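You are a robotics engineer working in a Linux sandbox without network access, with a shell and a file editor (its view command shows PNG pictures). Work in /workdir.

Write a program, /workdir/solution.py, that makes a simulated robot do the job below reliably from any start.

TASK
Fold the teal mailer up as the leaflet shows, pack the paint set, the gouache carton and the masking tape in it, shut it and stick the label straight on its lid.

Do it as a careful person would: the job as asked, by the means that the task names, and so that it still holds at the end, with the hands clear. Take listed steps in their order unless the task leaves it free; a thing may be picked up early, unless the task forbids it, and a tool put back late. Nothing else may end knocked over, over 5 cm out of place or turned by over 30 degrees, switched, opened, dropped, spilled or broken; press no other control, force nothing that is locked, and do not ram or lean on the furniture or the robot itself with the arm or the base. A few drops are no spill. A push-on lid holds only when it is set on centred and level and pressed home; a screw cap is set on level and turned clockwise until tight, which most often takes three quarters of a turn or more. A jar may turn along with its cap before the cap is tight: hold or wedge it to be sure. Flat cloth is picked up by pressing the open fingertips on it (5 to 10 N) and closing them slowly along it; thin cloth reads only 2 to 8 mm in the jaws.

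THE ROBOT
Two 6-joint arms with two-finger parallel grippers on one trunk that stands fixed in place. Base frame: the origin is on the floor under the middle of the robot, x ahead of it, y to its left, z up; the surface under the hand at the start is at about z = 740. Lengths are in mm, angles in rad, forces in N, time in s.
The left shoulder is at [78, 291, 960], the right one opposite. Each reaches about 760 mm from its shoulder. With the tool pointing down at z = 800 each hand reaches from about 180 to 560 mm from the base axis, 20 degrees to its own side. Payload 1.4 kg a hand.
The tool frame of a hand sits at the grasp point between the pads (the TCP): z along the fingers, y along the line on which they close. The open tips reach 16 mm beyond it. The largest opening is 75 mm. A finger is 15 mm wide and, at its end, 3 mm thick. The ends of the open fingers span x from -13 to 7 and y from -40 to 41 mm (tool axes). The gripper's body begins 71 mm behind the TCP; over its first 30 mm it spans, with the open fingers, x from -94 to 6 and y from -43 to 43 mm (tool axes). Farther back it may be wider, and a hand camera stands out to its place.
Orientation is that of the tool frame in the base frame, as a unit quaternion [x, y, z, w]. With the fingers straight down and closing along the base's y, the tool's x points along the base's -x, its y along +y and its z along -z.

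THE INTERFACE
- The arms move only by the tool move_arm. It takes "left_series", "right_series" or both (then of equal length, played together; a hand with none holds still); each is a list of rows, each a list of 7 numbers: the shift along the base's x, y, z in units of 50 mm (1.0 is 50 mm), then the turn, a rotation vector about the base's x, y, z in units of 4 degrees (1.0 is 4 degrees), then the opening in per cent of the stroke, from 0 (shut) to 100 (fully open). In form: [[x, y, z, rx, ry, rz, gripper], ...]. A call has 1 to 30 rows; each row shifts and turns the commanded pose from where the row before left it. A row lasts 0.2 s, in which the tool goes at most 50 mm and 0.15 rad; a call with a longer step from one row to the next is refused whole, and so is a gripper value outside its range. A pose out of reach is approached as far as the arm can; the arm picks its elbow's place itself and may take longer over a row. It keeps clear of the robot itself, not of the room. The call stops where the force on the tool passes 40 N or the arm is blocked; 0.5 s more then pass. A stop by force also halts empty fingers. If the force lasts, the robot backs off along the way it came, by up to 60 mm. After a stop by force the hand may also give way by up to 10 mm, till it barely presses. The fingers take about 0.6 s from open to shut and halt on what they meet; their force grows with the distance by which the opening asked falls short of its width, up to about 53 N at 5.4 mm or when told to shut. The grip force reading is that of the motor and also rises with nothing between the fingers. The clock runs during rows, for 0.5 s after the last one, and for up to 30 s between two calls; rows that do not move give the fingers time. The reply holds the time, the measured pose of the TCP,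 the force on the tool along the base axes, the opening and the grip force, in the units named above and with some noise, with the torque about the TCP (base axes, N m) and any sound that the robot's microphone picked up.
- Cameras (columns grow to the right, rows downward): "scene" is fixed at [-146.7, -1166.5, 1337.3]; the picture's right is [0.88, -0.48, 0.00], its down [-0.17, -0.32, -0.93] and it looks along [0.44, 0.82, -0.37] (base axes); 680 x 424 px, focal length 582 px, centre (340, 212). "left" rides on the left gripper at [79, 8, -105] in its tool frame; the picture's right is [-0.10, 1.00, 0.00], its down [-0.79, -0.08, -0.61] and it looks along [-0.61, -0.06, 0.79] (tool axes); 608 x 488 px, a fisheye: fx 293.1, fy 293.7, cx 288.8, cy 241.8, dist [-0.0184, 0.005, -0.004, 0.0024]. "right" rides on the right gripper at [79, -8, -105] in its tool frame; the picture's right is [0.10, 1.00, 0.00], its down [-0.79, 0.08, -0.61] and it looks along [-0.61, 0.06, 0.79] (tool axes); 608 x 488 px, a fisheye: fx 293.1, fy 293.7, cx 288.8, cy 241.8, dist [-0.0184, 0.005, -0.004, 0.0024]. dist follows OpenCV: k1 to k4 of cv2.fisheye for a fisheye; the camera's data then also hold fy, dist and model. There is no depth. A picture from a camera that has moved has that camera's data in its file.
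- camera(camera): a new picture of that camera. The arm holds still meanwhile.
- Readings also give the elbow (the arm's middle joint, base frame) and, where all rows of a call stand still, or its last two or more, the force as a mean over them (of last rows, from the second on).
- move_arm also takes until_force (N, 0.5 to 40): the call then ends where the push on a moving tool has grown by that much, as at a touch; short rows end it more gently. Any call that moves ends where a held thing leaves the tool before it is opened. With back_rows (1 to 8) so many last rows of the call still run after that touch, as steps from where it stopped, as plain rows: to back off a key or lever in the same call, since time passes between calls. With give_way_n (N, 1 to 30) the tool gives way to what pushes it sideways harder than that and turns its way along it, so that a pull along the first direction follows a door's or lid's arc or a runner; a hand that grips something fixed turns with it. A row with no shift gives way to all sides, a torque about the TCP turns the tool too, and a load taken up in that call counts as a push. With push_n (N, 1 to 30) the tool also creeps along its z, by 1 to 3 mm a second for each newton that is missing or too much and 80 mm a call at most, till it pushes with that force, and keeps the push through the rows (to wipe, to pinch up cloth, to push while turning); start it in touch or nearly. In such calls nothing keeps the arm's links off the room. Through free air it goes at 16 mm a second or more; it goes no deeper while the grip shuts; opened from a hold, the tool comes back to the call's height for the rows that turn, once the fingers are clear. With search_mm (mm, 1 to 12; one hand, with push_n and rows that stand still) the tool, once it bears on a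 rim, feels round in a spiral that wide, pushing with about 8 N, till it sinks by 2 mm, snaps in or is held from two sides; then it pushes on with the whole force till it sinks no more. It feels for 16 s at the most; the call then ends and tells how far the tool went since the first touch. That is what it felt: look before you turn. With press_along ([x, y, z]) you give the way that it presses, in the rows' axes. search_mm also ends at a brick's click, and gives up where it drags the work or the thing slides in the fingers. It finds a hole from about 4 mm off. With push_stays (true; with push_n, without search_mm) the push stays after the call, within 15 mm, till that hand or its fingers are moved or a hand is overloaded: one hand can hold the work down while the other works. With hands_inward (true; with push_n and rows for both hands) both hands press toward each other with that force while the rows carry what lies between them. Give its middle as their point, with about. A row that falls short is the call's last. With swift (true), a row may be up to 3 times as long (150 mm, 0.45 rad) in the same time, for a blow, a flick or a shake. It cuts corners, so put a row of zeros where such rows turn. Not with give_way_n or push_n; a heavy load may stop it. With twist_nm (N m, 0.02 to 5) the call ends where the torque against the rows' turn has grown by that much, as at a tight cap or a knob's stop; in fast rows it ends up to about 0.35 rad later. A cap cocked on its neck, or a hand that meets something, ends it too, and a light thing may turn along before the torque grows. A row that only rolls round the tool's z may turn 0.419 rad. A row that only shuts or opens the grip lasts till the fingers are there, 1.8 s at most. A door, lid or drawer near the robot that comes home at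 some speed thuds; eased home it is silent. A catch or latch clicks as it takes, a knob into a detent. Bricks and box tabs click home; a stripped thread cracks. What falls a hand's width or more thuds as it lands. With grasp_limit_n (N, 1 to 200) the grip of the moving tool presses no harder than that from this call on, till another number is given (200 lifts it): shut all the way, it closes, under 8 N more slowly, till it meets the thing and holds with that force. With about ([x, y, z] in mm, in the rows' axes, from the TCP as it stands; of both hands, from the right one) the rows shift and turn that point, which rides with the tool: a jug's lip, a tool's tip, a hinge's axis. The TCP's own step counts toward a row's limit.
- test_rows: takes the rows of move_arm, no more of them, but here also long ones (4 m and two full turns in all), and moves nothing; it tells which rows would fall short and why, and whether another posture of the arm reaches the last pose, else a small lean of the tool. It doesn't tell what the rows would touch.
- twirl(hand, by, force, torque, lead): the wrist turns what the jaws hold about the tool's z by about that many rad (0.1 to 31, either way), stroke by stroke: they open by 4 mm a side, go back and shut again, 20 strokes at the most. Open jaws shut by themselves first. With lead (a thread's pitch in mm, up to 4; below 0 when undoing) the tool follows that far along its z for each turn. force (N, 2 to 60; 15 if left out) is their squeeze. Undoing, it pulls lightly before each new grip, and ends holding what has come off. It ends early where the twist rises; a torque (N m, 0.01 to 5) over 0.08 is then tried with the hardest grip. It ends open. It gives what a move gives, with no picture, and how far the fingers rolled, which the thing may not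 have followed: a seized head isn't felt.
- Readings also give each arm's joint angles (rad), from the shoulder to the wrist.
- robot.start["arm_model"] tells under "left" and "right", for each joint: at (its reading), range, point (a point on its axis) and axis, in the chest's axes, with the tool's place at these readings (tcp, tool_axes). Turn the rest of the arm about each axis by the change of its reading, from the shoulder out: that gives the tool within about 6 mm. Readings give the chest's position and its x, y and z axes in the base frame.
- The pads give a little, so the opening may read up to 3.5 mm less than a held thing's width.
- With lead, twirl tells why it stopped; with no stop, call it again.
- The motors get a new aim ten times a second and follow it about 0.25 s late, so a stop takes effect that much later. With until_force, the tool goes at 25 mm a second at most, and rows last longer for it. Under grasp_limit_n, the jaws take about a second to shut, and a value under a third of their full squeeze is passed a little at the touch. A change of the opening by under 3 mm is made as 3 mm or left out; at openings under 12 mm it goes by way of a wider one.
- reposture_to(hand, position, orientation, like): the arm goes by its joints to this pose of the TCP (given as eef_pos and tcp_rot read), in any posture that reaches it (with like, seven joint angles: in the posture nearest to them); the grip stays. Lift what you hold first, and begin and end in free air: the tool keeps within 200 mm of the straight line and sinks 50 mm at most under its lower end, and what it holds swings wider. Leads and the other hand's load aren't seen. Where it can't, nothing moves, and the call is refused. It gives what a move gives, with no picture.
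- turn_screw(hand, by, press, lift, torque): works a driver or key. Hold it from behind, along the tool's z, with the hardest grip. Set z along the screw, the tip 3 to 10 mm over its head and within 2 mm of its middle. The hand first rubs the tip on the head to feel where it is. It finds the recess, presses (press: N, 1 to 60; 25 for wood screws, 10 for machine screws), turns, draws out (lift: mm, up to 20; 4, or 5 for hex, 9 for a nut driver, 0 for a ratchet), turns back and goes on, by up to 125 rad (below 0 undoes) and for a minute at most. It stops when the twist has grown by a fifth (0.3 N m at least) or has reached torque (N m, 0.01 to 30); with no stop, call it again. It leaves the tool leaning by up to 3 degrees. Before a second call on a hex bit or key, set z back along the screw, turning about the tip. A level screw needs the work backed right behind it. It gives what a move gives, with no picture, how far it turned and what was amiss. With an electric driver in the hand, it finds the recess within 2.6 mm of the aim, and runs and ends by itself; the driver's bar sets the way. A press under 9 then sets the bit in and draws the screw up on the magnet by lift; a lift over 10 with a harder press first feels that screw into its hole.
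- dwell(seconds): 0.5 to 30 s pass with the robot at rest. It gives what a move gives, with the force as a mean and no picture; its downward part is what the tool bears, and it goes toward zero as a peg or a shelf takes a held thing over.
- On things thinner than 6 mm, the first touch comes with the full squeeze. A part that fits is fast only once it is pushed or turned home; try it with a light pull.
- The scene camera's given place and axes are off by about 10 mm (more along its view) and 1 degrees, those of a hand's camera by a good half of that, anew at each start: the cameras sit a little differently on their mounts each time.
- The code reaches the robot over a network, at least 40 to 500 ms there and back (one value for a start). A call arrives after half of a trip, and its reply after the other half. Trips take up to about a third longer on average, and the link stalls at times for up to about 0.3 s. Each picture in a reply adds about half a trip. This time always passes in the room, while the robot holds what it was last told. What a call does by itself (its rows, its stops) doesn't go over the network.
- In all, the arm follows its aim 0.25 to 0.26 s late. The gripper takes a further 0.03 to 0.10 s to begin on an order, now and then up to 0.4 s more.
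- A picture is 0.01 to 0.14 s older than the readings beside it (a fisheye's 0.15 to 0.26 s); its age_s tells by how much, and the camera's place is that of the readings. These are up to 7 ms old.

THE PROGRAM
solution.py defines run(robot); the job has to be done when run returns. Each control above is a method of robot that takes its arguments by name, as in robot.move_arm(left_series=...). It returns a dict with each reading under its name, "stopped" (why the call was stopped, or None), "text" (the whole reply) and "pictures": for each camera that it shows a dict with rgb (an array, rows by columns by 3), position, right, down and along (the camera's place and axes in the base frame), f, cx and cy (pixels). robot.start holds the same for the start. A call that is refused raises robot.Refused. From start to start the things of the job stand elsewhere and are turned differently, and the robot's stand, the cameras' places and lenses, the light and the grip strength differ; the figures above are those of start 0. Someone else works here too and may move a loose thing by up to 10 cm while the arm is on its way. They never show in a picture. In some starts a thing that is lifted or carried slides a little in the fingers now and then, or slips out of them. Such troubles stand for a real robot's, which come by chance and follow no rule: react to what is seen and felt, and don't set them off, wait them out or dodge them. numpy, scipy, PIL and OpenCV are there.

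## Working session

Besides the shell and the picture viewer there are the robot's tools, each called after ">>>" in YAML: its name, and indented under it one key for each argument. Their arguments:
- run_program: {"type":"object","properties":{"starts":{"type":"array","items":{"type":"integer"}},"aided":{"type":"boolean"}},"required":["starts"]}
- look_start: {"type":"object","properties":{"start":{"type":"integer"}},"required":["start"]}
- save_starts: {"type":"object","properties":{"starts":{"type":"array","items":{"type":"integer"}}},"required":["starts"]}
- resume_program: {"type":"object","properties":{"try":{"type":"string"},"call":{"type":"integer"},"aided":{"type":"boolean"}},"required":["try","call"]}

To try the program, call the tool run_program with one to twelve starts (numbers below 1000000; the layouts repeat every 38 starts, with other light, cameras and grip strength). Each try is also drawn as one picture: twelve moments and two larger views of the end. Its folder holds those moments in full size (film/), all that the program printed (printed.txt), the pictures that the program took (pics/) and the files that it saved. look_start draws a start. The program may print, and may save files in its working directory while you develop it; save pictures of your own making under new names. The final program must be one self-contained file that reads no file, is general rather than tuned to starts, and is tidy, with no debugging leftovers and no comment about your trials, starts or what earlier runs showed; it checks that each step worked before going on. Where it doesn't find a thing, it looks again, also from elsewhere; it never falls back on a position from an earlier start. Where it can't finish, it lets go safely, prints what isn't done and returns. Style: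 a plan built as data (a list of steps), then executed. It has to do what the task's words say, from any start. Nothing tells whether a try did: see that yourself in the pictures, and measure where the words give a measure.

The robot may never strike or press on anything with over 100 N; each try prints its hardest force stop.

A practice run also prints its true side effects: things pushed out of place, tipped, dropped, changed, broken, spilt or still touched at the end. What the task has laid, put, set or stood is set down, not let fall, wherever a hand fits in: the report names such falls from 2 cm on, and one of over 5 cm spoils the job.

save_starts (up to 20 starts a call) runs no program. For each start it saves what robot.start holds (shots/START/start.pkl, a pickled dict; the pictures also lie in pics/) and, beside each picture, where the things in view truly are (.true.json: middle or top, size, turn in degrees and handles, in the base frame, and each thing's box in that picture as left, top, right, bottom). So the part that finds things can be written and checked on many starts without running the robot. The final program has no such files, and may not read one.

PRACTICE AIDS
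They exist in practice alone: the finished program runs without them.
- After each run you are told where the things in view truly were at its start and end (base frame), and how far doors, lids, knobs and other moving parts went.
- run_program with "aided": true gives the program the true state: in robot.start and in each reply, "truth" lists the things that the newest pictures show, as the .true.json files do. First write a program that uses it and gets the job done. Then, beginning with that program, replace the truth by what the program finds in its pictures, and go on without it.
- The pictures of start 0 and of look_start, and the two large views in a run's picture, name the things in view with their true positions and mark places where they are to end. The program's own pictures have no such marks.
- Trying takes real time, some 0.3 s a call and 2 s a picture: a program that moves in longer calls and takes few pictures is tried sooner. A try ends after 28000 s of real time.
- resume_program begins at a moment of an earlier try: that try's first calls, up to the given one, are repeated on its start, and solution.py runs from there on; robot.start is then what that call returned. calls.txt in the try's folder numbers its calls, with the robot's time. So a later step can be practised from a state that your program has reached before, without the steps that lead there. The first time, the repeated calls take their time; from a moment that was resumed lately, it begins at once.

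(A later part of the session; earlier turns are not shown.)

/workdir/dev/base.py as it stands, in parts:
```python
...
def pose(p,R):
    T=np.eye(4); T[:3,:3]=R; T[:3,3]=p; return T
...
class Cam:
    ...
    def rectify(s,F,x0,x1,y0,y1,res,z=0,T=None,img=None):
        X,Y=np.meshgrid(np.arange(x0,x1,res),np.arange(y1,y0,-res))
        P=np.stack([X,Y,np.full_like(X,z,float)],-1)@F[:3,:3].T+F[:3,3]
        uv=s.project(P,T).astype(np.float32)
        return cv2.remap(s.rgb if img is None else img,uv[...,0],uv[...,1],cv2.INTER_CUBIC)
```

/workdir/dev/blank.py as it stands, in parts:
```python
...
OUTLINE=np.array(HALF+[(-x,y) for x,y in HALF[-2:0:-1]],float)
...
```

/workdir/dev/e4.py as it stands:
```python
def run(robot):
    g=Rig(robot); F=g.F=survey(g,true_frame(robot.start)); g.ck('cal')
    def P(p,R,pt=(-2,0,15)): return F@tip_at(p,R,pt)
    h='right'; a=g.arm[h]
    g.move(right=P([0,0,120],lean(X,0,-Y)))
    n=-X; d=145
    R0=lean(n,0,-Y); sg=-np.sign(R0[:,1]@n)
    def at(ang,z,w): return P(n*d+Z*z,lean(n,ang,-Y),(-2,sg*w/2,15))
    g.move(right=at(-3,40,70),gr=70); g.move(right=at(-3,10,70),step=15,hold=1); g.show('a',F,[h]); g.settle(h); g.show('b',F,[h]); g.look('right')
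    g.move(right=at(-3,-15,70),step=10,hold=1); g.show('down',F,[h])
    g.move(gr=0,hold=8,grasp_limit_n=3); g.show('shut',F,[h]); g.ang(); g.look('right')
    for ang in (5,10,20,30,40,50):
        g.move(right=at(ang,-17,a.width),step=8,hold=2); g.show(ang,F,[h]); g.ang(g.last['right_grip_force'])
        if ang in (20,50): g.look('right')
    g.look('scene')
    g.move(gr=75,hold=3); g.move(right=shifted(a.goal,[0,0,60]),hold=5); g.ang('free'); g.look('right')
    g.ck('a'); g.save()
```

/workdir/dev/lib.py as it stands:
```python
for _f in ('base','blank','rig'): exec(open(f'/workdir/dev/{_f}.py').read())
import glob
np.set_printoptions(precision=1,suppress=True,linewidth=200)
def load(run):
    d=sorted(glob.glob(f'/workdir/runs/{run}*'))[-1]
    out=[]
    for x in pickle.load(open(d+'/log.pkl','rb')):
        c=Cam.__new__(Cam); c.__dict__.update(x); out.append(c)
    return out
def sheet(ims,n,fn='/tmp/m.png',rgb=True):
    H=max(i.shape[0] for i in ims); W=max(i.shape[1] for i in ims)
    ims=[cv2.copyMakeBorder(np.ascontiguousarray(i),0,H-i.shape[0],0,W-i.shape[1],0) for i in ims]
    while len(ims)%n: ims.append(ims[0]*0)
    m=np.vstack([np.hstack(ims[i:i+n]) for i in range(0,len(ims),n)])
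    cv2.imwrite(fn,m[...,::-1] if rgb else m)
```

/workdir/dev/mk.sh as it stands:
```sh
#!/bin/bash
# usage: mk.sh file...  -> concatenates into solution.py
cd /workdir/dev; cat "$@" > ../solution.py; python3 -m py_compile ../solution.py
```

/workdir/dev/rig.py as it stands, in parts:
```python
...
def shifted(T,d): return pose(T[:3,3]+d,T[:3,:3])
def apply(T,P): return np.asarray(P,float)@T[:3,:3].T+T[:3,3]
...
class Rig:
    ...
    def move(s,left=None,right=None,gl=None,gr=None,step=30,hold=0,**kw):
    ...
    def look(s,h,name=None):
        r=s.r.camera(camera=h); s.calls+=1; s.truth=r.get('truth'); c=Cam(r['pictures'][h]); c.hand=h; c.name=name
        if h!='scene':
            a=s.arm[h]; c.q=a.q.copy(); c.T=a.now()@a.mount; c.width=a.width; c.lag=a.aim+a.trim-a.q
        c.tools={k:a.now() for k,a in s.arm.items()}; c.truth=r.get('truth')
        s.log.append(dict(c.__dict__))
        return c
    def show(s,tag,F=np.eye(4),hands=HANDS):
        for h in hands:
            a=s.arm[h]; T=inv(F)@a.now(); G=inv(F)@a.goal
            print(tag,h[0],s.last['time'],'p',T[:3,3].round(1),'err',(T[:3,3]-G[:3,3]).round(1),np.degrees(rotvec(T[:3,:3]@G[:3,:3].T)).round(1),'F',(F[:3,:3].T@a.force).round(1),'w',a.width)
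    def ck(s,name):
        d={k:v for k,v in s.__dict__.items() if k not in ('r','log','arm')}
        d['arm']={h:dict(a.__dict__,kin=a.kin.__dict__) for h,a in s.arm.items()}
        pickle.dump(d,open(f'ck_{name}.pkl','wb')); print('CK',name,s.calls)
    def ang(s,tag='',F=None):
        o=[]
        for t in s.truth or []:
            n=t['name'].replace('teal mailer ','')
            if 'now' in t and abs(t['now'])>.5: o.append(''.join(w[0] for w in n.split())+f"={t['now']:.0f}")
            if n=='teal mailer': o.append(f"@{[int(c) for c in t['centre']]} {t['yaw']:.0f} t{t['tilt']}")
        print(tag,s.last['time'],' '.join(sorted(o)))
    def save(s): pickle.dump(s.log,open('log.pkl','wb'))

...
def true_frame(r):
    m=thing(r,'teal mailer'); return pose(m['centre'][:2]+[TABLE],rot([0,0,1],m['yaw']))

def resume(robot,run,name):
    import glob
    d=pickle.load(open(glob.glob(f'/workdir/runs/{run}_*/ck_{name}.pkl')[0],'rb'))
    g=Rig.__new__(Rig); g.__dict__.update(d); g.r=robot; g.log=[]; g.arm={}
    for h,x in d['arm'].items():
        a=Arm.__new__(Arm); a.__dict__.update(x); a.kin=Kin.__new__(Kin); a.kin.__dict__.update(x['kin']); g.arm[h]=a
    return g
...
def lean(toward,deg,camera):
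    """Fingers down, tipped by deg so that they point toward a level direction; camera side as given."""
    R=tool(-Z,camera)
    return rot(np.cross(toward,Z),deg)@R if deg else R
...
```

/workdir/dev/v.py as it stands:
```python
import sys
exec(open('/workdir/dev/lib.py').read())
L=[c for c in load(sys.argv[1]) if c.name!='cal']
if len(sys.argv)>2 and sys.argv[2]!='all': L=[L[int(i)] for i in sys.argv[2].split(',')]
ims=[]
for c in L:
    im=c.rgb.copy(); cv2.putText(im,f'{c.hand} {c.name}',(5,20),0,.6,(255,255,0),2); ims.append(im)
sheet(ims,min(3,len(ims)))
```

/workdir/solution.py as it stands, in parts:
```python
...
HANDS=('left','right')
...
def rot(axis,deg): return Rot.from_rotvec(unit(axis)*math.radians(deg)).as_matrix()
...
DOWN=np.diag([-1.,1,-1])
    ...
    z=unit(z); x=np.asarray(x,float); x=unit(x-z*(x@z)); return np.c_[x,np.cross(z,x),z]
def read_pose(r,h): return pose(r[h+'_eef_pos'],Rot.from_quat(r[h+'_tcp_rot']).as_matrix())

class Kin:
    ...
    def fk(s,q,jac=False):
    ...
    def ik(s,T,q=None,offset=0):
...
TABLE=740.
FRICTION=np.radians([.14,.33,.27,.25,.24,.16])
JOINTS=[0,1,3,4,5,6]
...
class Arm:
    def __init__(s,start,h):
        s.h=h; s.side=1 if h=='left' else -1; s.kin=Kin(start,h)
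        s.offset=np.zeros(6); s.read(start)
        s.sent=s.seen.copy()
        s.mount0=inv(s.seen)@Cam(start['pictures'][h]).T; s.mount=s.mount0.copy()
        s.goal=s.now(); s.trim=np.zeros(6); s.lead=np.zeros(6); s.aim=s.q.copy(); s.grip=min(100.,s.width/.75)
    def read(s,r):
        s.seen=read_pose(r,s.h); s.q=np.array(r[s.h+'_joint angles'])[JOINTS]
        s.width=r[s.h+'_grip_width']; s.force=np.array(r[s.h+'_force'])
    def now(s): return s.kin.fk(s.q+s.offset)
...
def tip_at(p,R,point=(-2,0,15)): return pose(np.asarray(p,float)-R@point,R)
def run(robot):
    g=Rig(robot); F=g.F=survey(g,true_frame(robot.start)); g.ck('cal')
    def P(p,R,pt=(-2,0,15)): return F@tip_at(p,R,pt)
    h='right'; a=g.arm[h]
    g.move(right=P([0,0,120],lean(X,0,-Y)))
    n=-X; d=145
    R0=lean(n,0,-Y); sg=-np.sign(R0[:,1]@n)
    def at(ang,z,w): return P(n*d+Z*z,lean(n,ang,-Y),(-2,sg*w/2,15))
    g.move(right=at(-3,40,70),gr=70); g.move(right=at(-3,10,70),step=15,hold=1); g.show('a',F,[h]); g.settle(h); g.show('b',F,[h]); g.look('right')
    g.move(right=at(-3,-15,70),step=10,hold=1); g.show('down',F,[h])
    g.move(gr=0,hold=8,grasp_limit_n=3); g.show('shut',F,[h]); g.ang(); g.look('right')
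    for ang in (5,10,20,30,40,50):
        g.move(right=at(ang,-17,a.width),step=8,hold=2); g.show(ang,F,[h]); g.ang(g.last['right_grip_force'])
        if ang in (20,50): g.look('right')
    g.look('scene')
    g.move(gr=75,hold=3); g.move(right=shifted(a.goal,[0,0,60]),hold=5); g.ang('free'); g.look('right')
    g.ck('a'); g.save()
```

```bash
cd /workdir/dev; cat > /tmp/a.py <<'E'
exec(open('/workdir/dev/lib.py').read())
st=pickle.load(open('/workdir/shots/0/start.pkl','rb'))
K=Kin(st,'left')
for z in (742,800,850):
  for yaw in (0,90):
    o=[]
    for r in range(150,700,50):
        ok=[]
        for t in range(-60,91,3):
            T=tip_at([60+r,300,z],rot(Y,-t)@rot(Z,yaw)@DOWN)
            q,e=K.ik(T)
            if e<.5: ok.append(t)
        o.append(f'{r}:{min(ok)}..{max(ok)}' if ok else f'{r}:-')
    print(z,yaw,*o)
E
python3 /tmp/a.py
cat > dry.py <<'E'
"""Kinematic dry run of ../solution.py from a checkpoint: dry.py RUN NAME"""
import sys,os,glob,pickle,numpy as np
src=open('/workdir/solution.py').read(); ns={}
os.makedirs('/tmp/dry',exist_ok=True); os.chdir('/tmp/dry')
exec(compile(src,'solution.py','exec'),ns)
Rot=ns['Rot']; HANDS=ns['HANDS']
st=pickle.load(open('/workdir/shots/0/start.pkl','rb'))
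class Mock:
    start=st
    def bind(s,g):
        s.g=g; s.T={h:a.sent.copy() for h,a in g.arm.items()}; s.q={h:a.q.copy() for h,a in g.arm.items()}; s.w={h:a.width for h,a in g.arm.items()}; s.t=0
    def reply(s):
        r=dict(time=round(s.t,1),stopped=None,text='',truth=[],pictures=st['pictures'])
        for h in HANDS:
            a=s.g.arm[h]; q=s.q[h]-a.trim-ns['FRICTION']*a.lead; T=a.kin.fk(q)
            r[h+'_eef_pos']=T[:3,3]; r[h+'_tcp_rot']=Rot.from_matrix(T[:3,:3]).as_quat(); r[h+'_joint angles']=np.insert(q,2,0)
            r[h+'_grip_width']=s.w[h]; r[h+'_force']=[0,0,0]; r[h+'_grip_force']=0; r[h+'_ft_torque']=[0,0,0]
        return r
    def move_arm(s,left_series=None,right_series=None,**kw):
        for h,rows in zip(HANDS,(left_series,right_series)):
            for r in rows or []:
                T=s.T[h]; s.T[h]=ns['pose'](T[:3,3]+np.array(r[:3])*50,Rot.from_rotvec(np.radians(np.array(r[3:6])*4)).as_matrix()@T[:3,:3]); s.w[h]=r[6]*.75
                s.q[h]=s.g.arm[h].kin.ik(s.T[h],s.q[h])[0]
        s.t+=.7+.2*len(left_series or right_series)
        return s.reply()
    def camera(s,camera): return s.reply()
    def dwell(s,seconds): return s.reply()
m=Mock(); old=ns['resume']
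def res(robot,*a):
    g=old(robot,*a); m.bind(g); return g
ns['resume']=res; ns['print']=lambda *a,**k:None
ns['run'](m); print('dry ok',round(m.t))
E
```

```text
742 0 150:-60..21 200:-60..30 250:-48..42 300:-39..54 350:-30..60 400:-18..66 450:-9..69 500:3..75 550:15..81 600:24..90 650:36..90
742 90 150:-60..90 200:-60..24 250:-51..36 300:-42..48 350:-33..54 400:-24..60 450:-15..66 500:-6..72 550:6..78 600:15..87 650:27..90
800 0 150:-60..30 200:-54..36 250:-45..45 300:-33..57 350:-24..66 400:-15..72 450:-6..75 500:6..81 550:15..84 600:27..90 650:39..90
800 90 150:-60..90 200:-54..30 250:-45..39 300:-36..51 350:-30..60 400:-21..66 450:-12..72 500:-3..75 550:6..81 600:18..90 650:30..90
850 0 150:-57..45 200:-48..48 250:-36..54 300:-27..60 350:-21..75 400:-12..78 450:-3..81 500:6..84 550:18..90 600:30..90 650:39..90
850 90 150:-54..90 200:-45..42 250:-39..45 300:-30..54 350:-24..66 400:-18..72 450:-9..75 500:0..81 550:9..87 600:21..90 650:30..90
```

```bash
cd /workdir/dev; sed -i "s/g=Rig(robot); F=g.F=survey(g,true_frame(robot.start)); g.ck('cal')/g=resume(robot,'011','cal'); F=g.F/; s/n=-X; d=145/n=X; d=145/" e4.py; ./mk.sh base.py blank.py rig.py e4.py; python3 dry.py
```

```text
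dry ok 23
```

>>> resume_program:
  try: "011_start13"
  call: 20
  aided: true

```text
start 13: the program ran to its end; ended at 65 s after 22 calls; force stops 0; side effects: none; picture: runs/012_start13/film.png
truly, at the start (base frame, mm): teal mailer middle [388.0, -89.0, 741.0], turned -87.0 degrees; paint set middle [575.0, 148.0, 750.0], turned 70.0 degrees; teal mailer inside top [392.0, -88.0, 743.0], turned -87.0 degrees; gouache carton middle [302.0, 331.0, 751.0], turned -3.0 degrees; masking tape middle [435.0, 272.0, 749.0], turned -115.0 degrees; label middle [300.0, -432.0, 815.0], turned -77.0 degrees; teal mailer right outer wall middle [394.0, -209.0, 741.0], turned to -0.0 degrees (shut 90.0, open 0.0); teal mailer right front ear middle [311.0, -208.0, 741.0], turned to -0.0 degrees (shut 90.0, open 0.0); teal mailer right wall top middle [396.0, -240.0, 741.0], turned to 0.0 degrees (shut 90.0, open 0.0); teal mailer front wall middle [304.0, -93.0, 741.0], turned to 0.0 degrees (shut 90.0, open 0.0); teal mailer right inner wall middle [398.0, -271.0, 741.0], turned to 0.0 degrees (shut 90.0, open 0.0); teal mailer right back ear middle [476.0, -199.0, 741.0], turned to 0.0 degrees (shut 90.0, open 0.0); teal mailer back wall middle [472.0, -84.0, 741.0], turned to -0.0 degrees (shut 90.0, open 0.0); teal mailer left front ear middle [299.0, 22.0, 741.0], turned to -0.0 degrees (shut 90.0, open 0.0); teal mailer left outer wall middle [381.0, 32.0, 741.0], turned to -0.0 degrees (shut 90.0, open 0.0); teal mailer right lid wing middle [561.0, -181.0, 741.0], turned to 0.0 degrees (shut 90.0, open 0.0)
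truly, at the end (base frame, mm): teal mailer middle [386.0, -84.0, 742.0], turned -88.0 degrees; paint set middle [575.0, 148.0, 750.0], turned 70.0 degrees; teal mailer inside top [390.0, -84.0, 743.0], turned -88.0 degrees; gouache carton middle [302.0, 331.0, 751.0], turned -3.0 degrees; masking tape middle [435.0, 272.0, 749.0], turned -115.0 degrees; label middle [300.0, -432.0, 815.0], turned -77.0 degrees; teal mailer right wall top middle [392.0, -236.0, 742.0], turned to -0.1 degrees (shut 90.0, open 0.0); teal mailer right outer wall middle [391.0, -205.0, 742.0], turned to 0.0 degrees (shut 90.0, open 0.0); teal mailer right inner wall middle [394.0, -266.0, 743.0], turned to 3.0 degrees (shut 90.0, open 0.0); teal mailer right back ear middle [473.0, -195.0, 742.0], turned to 0.0 degrees (shut 90.0, open 0.0); teal mailer right front ear middle [308.0, -202.0, 742.0], turned to 0.0 degrees (shut 90.0, open 0.0); teal mailer front wall middle [302.0, -87.0, 742.0], turned to 0.0 degrees (shut 90.0, open 0.0); teal mailer back wall middle [470.0, -80.0, 742.0], turned to -0.0 degrees (shut 90.0, open 0.0); teal mailer right lid wing middle [558.0, -179.0, 742.0], turned to 0.0 degrees (shut 90.0, open 0.0); label feeder middle [349.0, -421.0, 777.0], turned -77.0 degrees; teal mailer lid middle [552.0, -77.0, 742.0], turned to 0.0 degrees (shut 90.0, open 0.0)
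truly, parts that move: teal mailer right outer wall turns from 90 (shut) to 0 (open) degrees: -0 at the start, -0.1 to -0 on the way, 0 at the end; teal mailer right front ear turns from 90 (shut) to 0 (open) degrees: -0 at the start, -0 to -0 on the way, 0 at the end; teal mailer right wall top turns from 90 (shut) to 0 (open) degrees: 0 at the start, -0.6 to 11.5 on the way, -0.1 at the end; teal mailer front wall turns from 90 (shut) to 0 (open) degrees: 0 at the start, 0 to 0 on the way, 0 at the end; teal mailer right inner wall turns from 90 (shut) to 0 (open) degrees: 0 at the start, 0 to 13.7 on the way, 3 at the end; teal mailer right back ear turns from 90 (shut) to 0 (open) degrees: 0 at the start, 0 to 0 on the way, 0 at the end; teal mailer back wall turns from 90 (shut) to 0 (open) degrees: -0 at the start, -0 to -0 on the way, -0 at the end; teal mailer left front ear turns from 90 (shut) to 0 (open) degrees: -0 at the start, -0 to -0 on the way, -0 at the end
a r 36.1 p [182.1  -2.6  23.2] err [ 1.4 -0.6  0. ] [-0.1 -0.2 -0.2] F [-0.3 -0.3  0.5] w 69.8
b r 39.5 p [180.7   1.6  23.6] err [0.  3.6 0.4] [0.8 0.1 0.2] F [ 0.9 -1.   0. ] w 69.8
down r 41.4 p [180.9   0.8  15.9] err [ 0.2  2.8 17.8] [0.6 0.2 0.1] F [-0.4 -1.5  9.9] w 69.8
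shut r 48.7 p [181.5   0.6  14.8] err [ 0.8  2.6 16.7] [ 0.3 -0.2  0.1] F [ 1.4 -0.9  9.7] w 56.5
 48.7 @[388, -90, 742] -87 t0
5 r 50.7 p [178.3   1.5  19.1] err [ 6.5  3.5 18.7] [ 0.2 -0.4  0.2] F [ 2.4 -1.  13.8] w 56.2
4.7 50.7 @[388, -90, 742] -87 t0 riw=6 rwt=2
10 r 52.2 p [176.4   1.2  22.1] err [ 6.3  3.2 19.4] [ 0.2 -1.1  0.4] F [ 2.1 -1.3 12.2] w 56.2
4.8 52.2 @[388, -90, 742] -87 t0 riw=9 rwt=6
20 r 54.0 p [172.    1.3  27.2] err [ 5.7  3.3 20.4] [ 0.2 -1.4  0.5] F [ 1.9 -2.   9.9] w 55.8
3.2 54.0 @[388, -90, 741] -87 t0 riw=14 rwt=12
30 r 56.4 p [164.4   1.7  26.6] err [ 2.8  3.7 16.7] [ 0.1 -1.8  1.1] F [ 0.8 -2.3  2.5] w 35.6
0.1 56.4 @[388, -93, 742] -86 t0 riw=3
40 r 58.2 p [153.2   1.8  18.3] err [ 4.2  3.8 12.4] [ 0.1 -1.7  1.1] F [ 1.4 -0.6  1.4] w 0.0
0.1 58.2 @[388, -93, 742] -86 t0 riw=3
50 r 60.0 p [145.    1.4  13.7] err [11.5  3.4 21.1] [-1.6 -3.8  2.3] F [ 2.7 -1.3  5.1] w 0.0
0.1 60.0 @[387, -92, 742] -86 t0 riw=3 rwt=-1
free 64.7 @[386, -84, 742] -88 t0 riw=3
CK a 42
```

```bash
cd /workdir/dev; cat > e4.py <<'E'
def run(robot):
    g=resume(robot,'011','cal'); F=g.F
    def P(p,R,pt=(-2,0,15)): return F@tip_at(p,R,pt)
    h='right'; a=g.arm[h]
    g.move(right=P([0,0,120],lean(X,0,-Y)))
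    n=X; d=141
    R0=lean(n,0,-Y); sg=-np.sign(R0[:,1]@n)
    def at(ang,z,w,d=d): return P(n*d+Z*z,lean(n,ang,-Y),(-2,sg*w/2,15))
    g.move(right=at(-2,40,72),gr=72); g.move(right=at(-2,10,72),step=15,hold=1)
    g.move(right=at(-2,-20,72),step=10,hold=1); g.show('down',F,[h]); g.look('right')
    g.move(gr=0,hold=1,grasp_limit_n=6); g.show('shut',F,[h]); g.ang()
    w=a.width; d=141+36-w/2
    g.move(right=at(45,-22,w-6,d),step=20); g.show(45,F,[h]); g.ang(g.last['right_grip_force']); g.look('right')
    g.move(right=a.goal,hold=3); g.show(45,F,[h]); g.ang(g.last['right_grip_force'])
    g.move(gr=75,hold=3); g.move(right=shifted(a.goal,[0,0,60]),hold=5); g.ang('free'); g.look('right')
    g.ck('a'); g.save()
E
./mk.sh base.py blank.py rig.py e4.py; python3 dry.py
```

```text
dry ok 15
```

>>> resume_program:
  try: "011_start13"
  call: 20
  aided: true

```text
start 13: the program ran to its end; ended at 53 s after 12 calls; force stops 0; side effects: none; picture: runs/013_start13/film.png
truly, at the start (base frame, mm): teal mailer middle [388.0, -89.0, 741.0], turned -87.0 degrees; paint set middle [575.0, 148.0, 750.0], turned 70.0 degrees; teal mailer inside top [392.0, -88.0, 743.0], turned -87.0 degrees; gouache carton middle [302.0, 331.0, 751.0], turned -3.0 degrees; masking tape middle [435.0, 272.0, 749.0], turned -115.0 degrees; label middle [300.0, -432.0, 815.0], turned -77.0 degrees; teal mailer right outer wall middle [394.0, -209.0, 741.0], turned to -0.0 degrees (shut 90.0, open 0.0); teal mailer right front ear middle [311.0, -208.0, 741.0], turned to -0.0 degrees (shut 90.0, open 0.0); teal mailer right wall top middle [396.0, -240.0, 741.0], turned to 0.0 degrees (shut 90.0, open 0.0); teal mailer front wall middle [304.0, -93.0,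 741.0], turned to 0.0 degrees (shut 90.0, open 0.0); teal mailer right inner wall middle [398.0, -271.0, 741.0], turned to 0.0 degrees (shut 90.0, open 0.0); teal mailer right back ear middle [476.0, -199.0, 741.0], turned to 0.0 degrees (shut 90.0, open 0.0); teal mailer back wall middle [472.0, -84.0, 741.0], turned to -0.0 degrees (shut 90.0, open 0.0); teal mailer left front ear middle [299.0, 22.0, 741.0], turned to -0.0 degrees (shut 90.0, open 0.0); teal mailer left outer wall middle [381.0, 32.0, 741.0], turned to -0.0 degrees (shut 90.0, open 0.0); teal mailer right lid wing middle [561.0, -181.0, 741.0], turned to 0.0 degrees (shut 90.0, open 0.0)
truly, at the end (base frame, mm): teal mailer middle [387.0, -90.0, 742.0], turned -87.0 degrees; paint set middle [575.0, 148.0, 750.0], turned 70.0 degrees; teal mailer inside top [391.0, -90.0, 743.0], turned -87.0 degrees; gouache carton middle [302.0, 331.0, 751.0], turned -3.0 degrees; masking tape middle [435.0, 272.0, 749.0], turned -115.0 degrees; label middle [300.0, -432.0, 815.0], turned -77.0 degrees; teal mailer right wall top middle [395.0, -242.0, 742.0], turned to -0.1 degrees (shut 90.0, open 0.0); teal mailer right inner wall middle [397.0, -272.0, 742.0], turned to 0.1 degrees (shut 90.0, open 0.0); teal mailer right outer wall middle [393.0, -211.0, 742.0], turned to 0.0 degrees (shut 90.0, open 0.0); teal mailer right back ear middle [476.0, -201.0, 742.0], turned to 0.0 degrees (shut 90.0, open 0.0); teal mailer right front ear middle [310.0, -209.0, 742.0], turned to 0.0 degrees (shut 90.0, open 0.0); label feeder middle [349.0, -421.0, 777.0], turned -77.0 degrees; teal mailer right lid wing middle [560.0, -183.0, 742.0], turned to 0.0 degrees (shut 90.0, open 0.0); teal mailer back wall middle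 [471.0, -86.0, 742.0], turned to -0.0 degrees (shut 90.0, open 0.0); teal mailer front wall middle [303.0, -95.0, 742.0], turned to 0.0 degrees (shut 90.0, open 0.0); teal mailer lid middle [553.0, -82.0, 742.0], turned to 0.0 degrees (shut 90.0, open 0.0)
truly, parts that move: teal mailer right outer wall turns from 90 (shut) to 0 (open) degrees: -0 at the start, -0 to -0 on the way, 0 at the end; teal mailer right front ear turns from 90 (shut) to 0 (open) degrees: -0 at the start, -0 to -0 on the way, 0 at the end; teal mailer right wall top turns from 90 (shut) to 0 (open) degrees: 0 at the start, -0.1 to 0.5 on the way, -0.1 at the end; teal mailer front wall turns from 90 (shut) to 0 (open) degrees: 0 at the start, 0 to 0 on the way, 0 at the end; teal mailer right inner wall turns from 90 (shut) to 0 (open) degrees: 0 at the start, -0.4 to 0.2 on the way, 0.1 at the end; teal mailer right back ear turns from 90 (shut) to 0 (open) degrees: 0 at the start, 0 to 0 on the way, 0 at the end; teal mailer back wall turns from 90 (shut) to 0 (open) degrees: -0 at the start, -0 to -0 on the way, -0 at the end; teal mailer left front ear turns from 90 (shut) to 0 (open) degrees: -0 at the start, -0 to -0 on the way, -0 at the end
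down r 37.6 p [178.3  -3.   14.6] err [ 0.8 -1.  20.9] [-0.1  0.3 -0.2] F [ 0.2 -3.5 13.2] w 72.0
shut r 43.9 p [178.   -2.8  14.6] err [ 0.5 -0.8 20.9] [-0.1  0.4 -0.2] F [ 0.7 -0.6 12.7] w 65.2
 43.9 @[388, -91, 741] -87 t0
45 r 46.0 p [154.5   0.1  30.8] err [-0.3  2.1 21.3] [-0.7 -1.9  2.1] F [-0.2 -0.6  7.8] w 43.2
0.0 46.0 @[388, -91, 742] -87 t0
45 r 48.5 p [155.9  -2.8  17.3] err [ 1.1 -0.8  7.7] [-0.8 -1.   0.8] F [ 1.7 -2.6  0.9] w 0.0
23.0 48.5 @[388, -93, 742] -86 t0
free 52.5 @[387, -90, 742] -87 t0
CK a 32
```

```bash
cd /workdir; python3 dev/v.py 013
```

```text
(no output)
```

View /tmp/m.png

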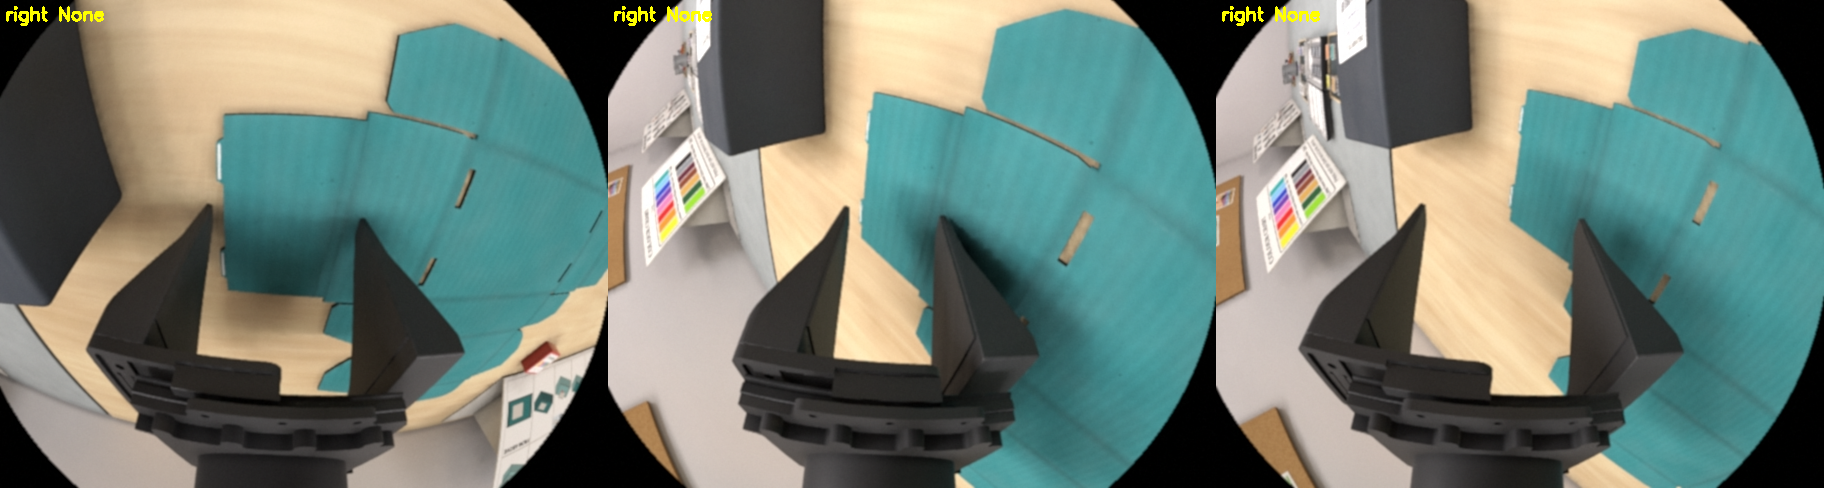

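```bash
cd /workdir; cat > /tmp/a.py <<'E'
exec(open('/workdir/dev/lib.py').read())
import json
ims=[]
W=pose([0,0,740],rot([0,0,1],-90))
for s in range(38):
    st=pickle.load(open(f'/workdir/shots/{s}/start.pkl','rb'))
    th={}
    for f in sorted(glob.glob(f'/workdir/shots/{s}/pics/*.true.json')):
        for t in json.load(open(f))['things']: th[t['name']]=t
    a=[Cam(st['pictures'][h]).rectify(W,-650,650,100,900,4) for h in HANDS]
    im=np.where(a[0].max(2,keepdims=True).astype(int)+np.linspace(40,-40,a[0].shape[1])[None,:,None]>a[1].max(2,keepdims=True),a[0],a[1]).copy()
    px=lambda P:np.int32(np.c_[(650-P[:,1])/4,(900-P[:,0])/4])
    def draw(t,poly,col):
        F=pose(t['centre'],rot([0,0,1],t['yaw'])); cv2.polylines(im,[px(apply(F,np.c_[poly,np.zeros(len(poly))]))],True,col,1)
    draw(th['teal mailer'],OUTLINE,(255,0,0))
    sq=np.array([[-1,-1],[1,-1],[1,1],[-1,1]])/2
    for n in ('paint set','gouache carton','masking tape','label'): draw(th[n],sq*th[n]['size'][:2],(0,0,255))
    draw(th['label'],sq*[120,118]+[0,50],(0,0,255))
    for x in (200,400,600): cv2.line(im,(155,(900-x)//4),(170,(900-x)//4),(255,255,255))
    cv2.putText(im,str(s),(3,15),0,.5,(255,0,255),2); ims.append(im)
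sheet(ims,6)
E
python3 /tmp/a.py
```

```text
(no output)
```

View /tmp/m.png

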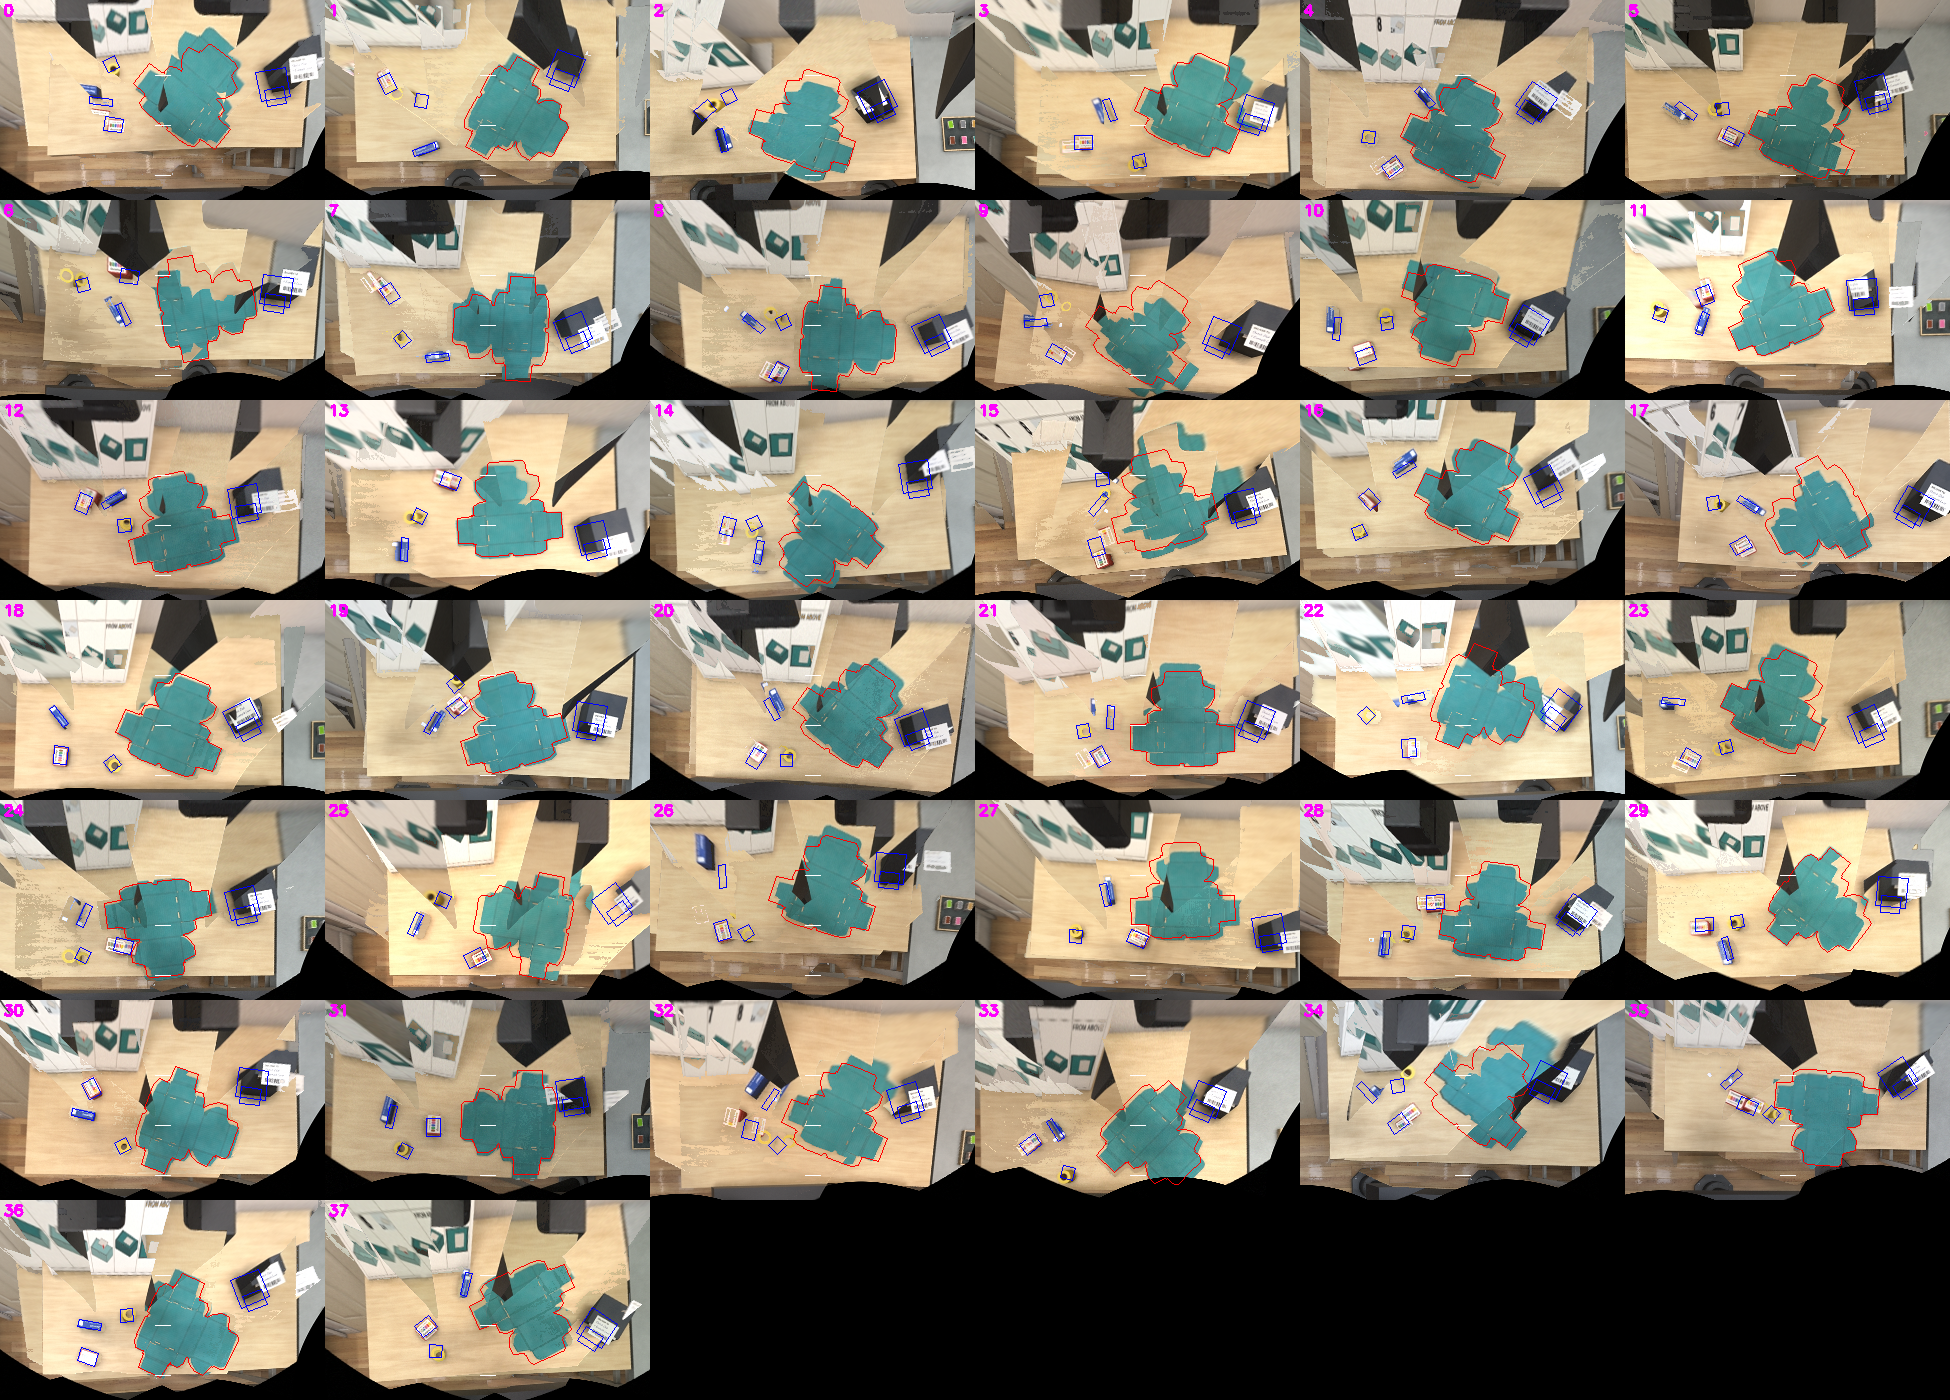

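```bash
cd /workdir/dev; cat > e5.py <<'E'
def run(robot):
    g=resume(robot,'011','cal'); F=g.F
    h='right'; a=g.arm[h]
    g.look('scene')
    def drag(p,moves,yaw0=0,press=22):
        F=true_frame({'truth':g.truth}); c=apply(F,p)
        def at(d,yaw,z): return tip_at(c+np.r_[d,z],rot(Z,yaw0+yaw)@DOWN)
        g.move(right=at([0,0],0,50),gr=75); g.move(right=at([0,0],0,-press),step=15); g.ang('down')
        for d,yaw in moves:
            g.move(right=at(d,yaw,-press),step=12,hold=1); g.ang(f'{d} {yaw}'); g.show('',hands=[h])
        g.move(right=at(d,yaw,50)); g.ang('up')
    drag([0,0,0],[([0,50],0),([0,50],20),([0,50],-10)],20)
    drag([0,165,0],[([-30,0],0),([-30,0],15)],20)
    g.ck('a'); g.save()
E
./mk.sh base.py blank.py rig.py e5.py
```

```text
(no output)
```

>>> resume_program:
  try: "011_start13"
  call: 20
  aided: true

```text
start 13: the program crashed; ended at 42 s after 7 calls; force stops 0; side effects: none; picture: runs/014_start13/film.png
truly, at the start (base frame, mm): teal mailer middle [388.0, -89.0, 741.0], turned -87.0 degrees; paint set middle [575.0, 148.0, 750.0], turned 70.0 degrees; teal mailer inside top [392.0, -88.0, 743.0], turned -87.0 degrees; gouache carton middle [302.0, 331.0, 751.0], turned -3.0 degrees; masking tape middle [435.0, 272.0, 749.0], turned -115.0 degrees; label middle [300.0, -432.0, 815.0], turned -77.0 degrees; teal mailer right outer wall middle [394.0, -209.0, 741.0], turned to -0.0 degrees (shut 90.0, open 0.0); teal mailer right front ear middle [311.0, -208.0, 741.0], turned to -0.0 degrees (shut 90.0, open 0.0); teal mailer right wall top middle [396.0, -240.0, 741.0], turned to 0.0 degrees (shut 90.0, open 0.0); teal mailer front wall middle [304.0, -93.0, 741.0], turned to 0.0 degrees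 (shut 90.0, open 0.0); teal mailer right inner wall middle [398.0, -271.0, 741.0], turned to 0.0 degrees (shut 90.0, open 0.0); teal mailer right back ear middle [476.0, -199.0, 741.0], turned to 0.0 degrees (shut 90.0, open 0.0); teal mailer back wall middle [472.0, -84.0, 741.0], turned to -0.0 degrees (shut 90.0, open 0.0); teal mailer left front ear middle [299.0, 22.0, 741.0], turned to -0.0 degrees (shut 90.0, open 0.0); teal mailer left outer wall middle [381.0, 32.0, 741.0], turned to -0.0 degrees (shut 90.0, open 0.0); teal mailer right lid wing middle [561.0, -181.0, 741.0], turned to 0.0 degrees (shut 90.0, open 0.0)
truly, at the end (base frame, mm): teal mailer middle [387.0, -61.0, 742.0], turned -88.0 degrees; paint set middle [575.0, 148.0, 750.0], turned 70.0 degrees; teal mailer inside top [391.0, -61.0, 743.0], turned -88.0 degrees; gouache carton middle [302.0, 331.0, 751.0], turned -3.0 degrees; masking tape middle [435.0, 272.0, 749.0], turned -115.0 degrees; label middle [300.0, -432.0, 815.0], turned -77.0 degrees; teal mailer back wall middle [471.0, -59.0, 742.0], turned to -0.0 degrees (shut 90.0, open 0.0); teal mailer front wall middle [304.0, -64.0, 742.0], turned to 0.0 degrees (shut 90.0, open 0.0); teal mailer left outer wall middle [384.0, 60.0, 742.0], turned to 0.0 degrees (shut 90.0, open 0.0); teal mailer left back ear middle [467.0, 56.0, 742.0], turned to 0.0 degrees (shut 90.0, open 0.0); teal mailer right outer wall middle [391.0, -182.0, 742.0], turned to 0.0 degrees (shut 90.0, open 0.0); teal mailer left front ear middle [301.0, 51.0, 742.0], turned to 0.0 degrees (shut 90.0, open 0.0); teal mailer left wall top middle [383.0, 91.0, 742.0], turned to -0.0 degrees (shut 90.0, open 0.0); teal mailer right back ear middle [473.0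, -173.0, 742.0], turned to 0.0 degrees (shut 90.0, open 0.0); teal mailer right front ear middle [308.0, -178.0, 742.0], turned to 0.0 degrees (shut 90.0, open 0.0); teal mailer lid middle [554.0, -56.0, 741.0], turned to 0.0 degrees (shut 90.0, open 0.0)
truly, parts that move: teal mailer right outer wall turns from 90 (shut) to 0 (open) degrees: -0 at the start, -0 to 0.1 on the way, 0 at the end; teal mailer right front ear turns from 90 (shut) to 0 (open) degrees: -0 at the start, -0 to -0 on the way, 0 at the end; teal mailer right wall top turns from 90 (shut) to 0 (open) degrees: 0 at the start, 0 to 0 on the way, 0 at the end; teal mailer front wall turns from 90 (shut) to 0 (open) degrees: 0 at the start, 0 to 0 on the way, 0 at the end; teal mailer right inner wall turns from 90 (shut) to 0 (open) degrees: 0 at the start, 0 to 0 on the way, 0 at the end; teal mailer right back ear turns from 90 (shut) to 0 (open) degrees: 0 at the start, 0 to 0 on the way, 0 at the end; teal mailer back wall turns from 90 (shut) to 0 (open) degrees: -0 at the start, -0 to -0 on the way, -0 at the end; teal mailer left front ear turns from 90 (shut) to 0 (open) degrees: -0 at the start, -0 to -0 on the way, 0 at the end
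down 34.5 @[388, -89, 741] -87 t0
[0, 50] 0 36.4 @[387, -66, 741] -88 t0
 r 36.4 p [384.9 -59.4 760. ] err [ -1.2 -19.7  27. ] [-2.8  1.5  0.2] F [ 1.4 -4.5 10.6] w 74.5
[0, 50] 20 38.2 @[387, -65, 741] -88 t0
 r 38.2 p [396.  -50.5 760.2] err [  9.6 -10.2  27.2] [-1.6 -1.1 -0. ] F [ 2.1 -2.9 11.8] w 74.5
[0, 50] -10 40.3 @[387, -62, 741] -88 t0
 r 40.3 p [379.5 -52.7 759.4] err [ -6.6 -13.3  26.4] [-1.7  2.4  0.9] F [-4.4 -5.8 10.1] w 74.5
up 41.6 @[387, -61, 742] -88 t0
Traceback (most recent call last):
  File "solution.py", line 315, in run
    drag([0,165,0],[([-30,0],0),([-30,0],15)],20)
    ~~~~^^^^^^^^^^^^^^^^^^^^^^^^^^^^^^^^^^^^^^^^^
  File "solution.py", line 310, in drag
    g.move(right=at([0,0],0,50),gr=75); g.move(right=at([0,0],0,-press),step=15); g.ang('down')
    ~~~~~~^^^^^^^^^^^^^^^^^^^^^^^^^^^^
  File "solution.py", line 186, in move
    if e>3: raise Trouble(f'{h} hand cannot reach {T[:3,3].round()} {e:.0f} {q.round(2)}')
            ^^^^^^^^^^^^^^^^^^^^^^^^^^^^^^^^^^^^^^^^^^^^^^^^^^^^^^^^^^^^^^^^^^^^^^^^^^^^^^
<run_path>.Trouble: right hand cannot reach [495. -50. 805.] 15 [0.5 1.2 0.6 1.3 1.6 0.2]
```

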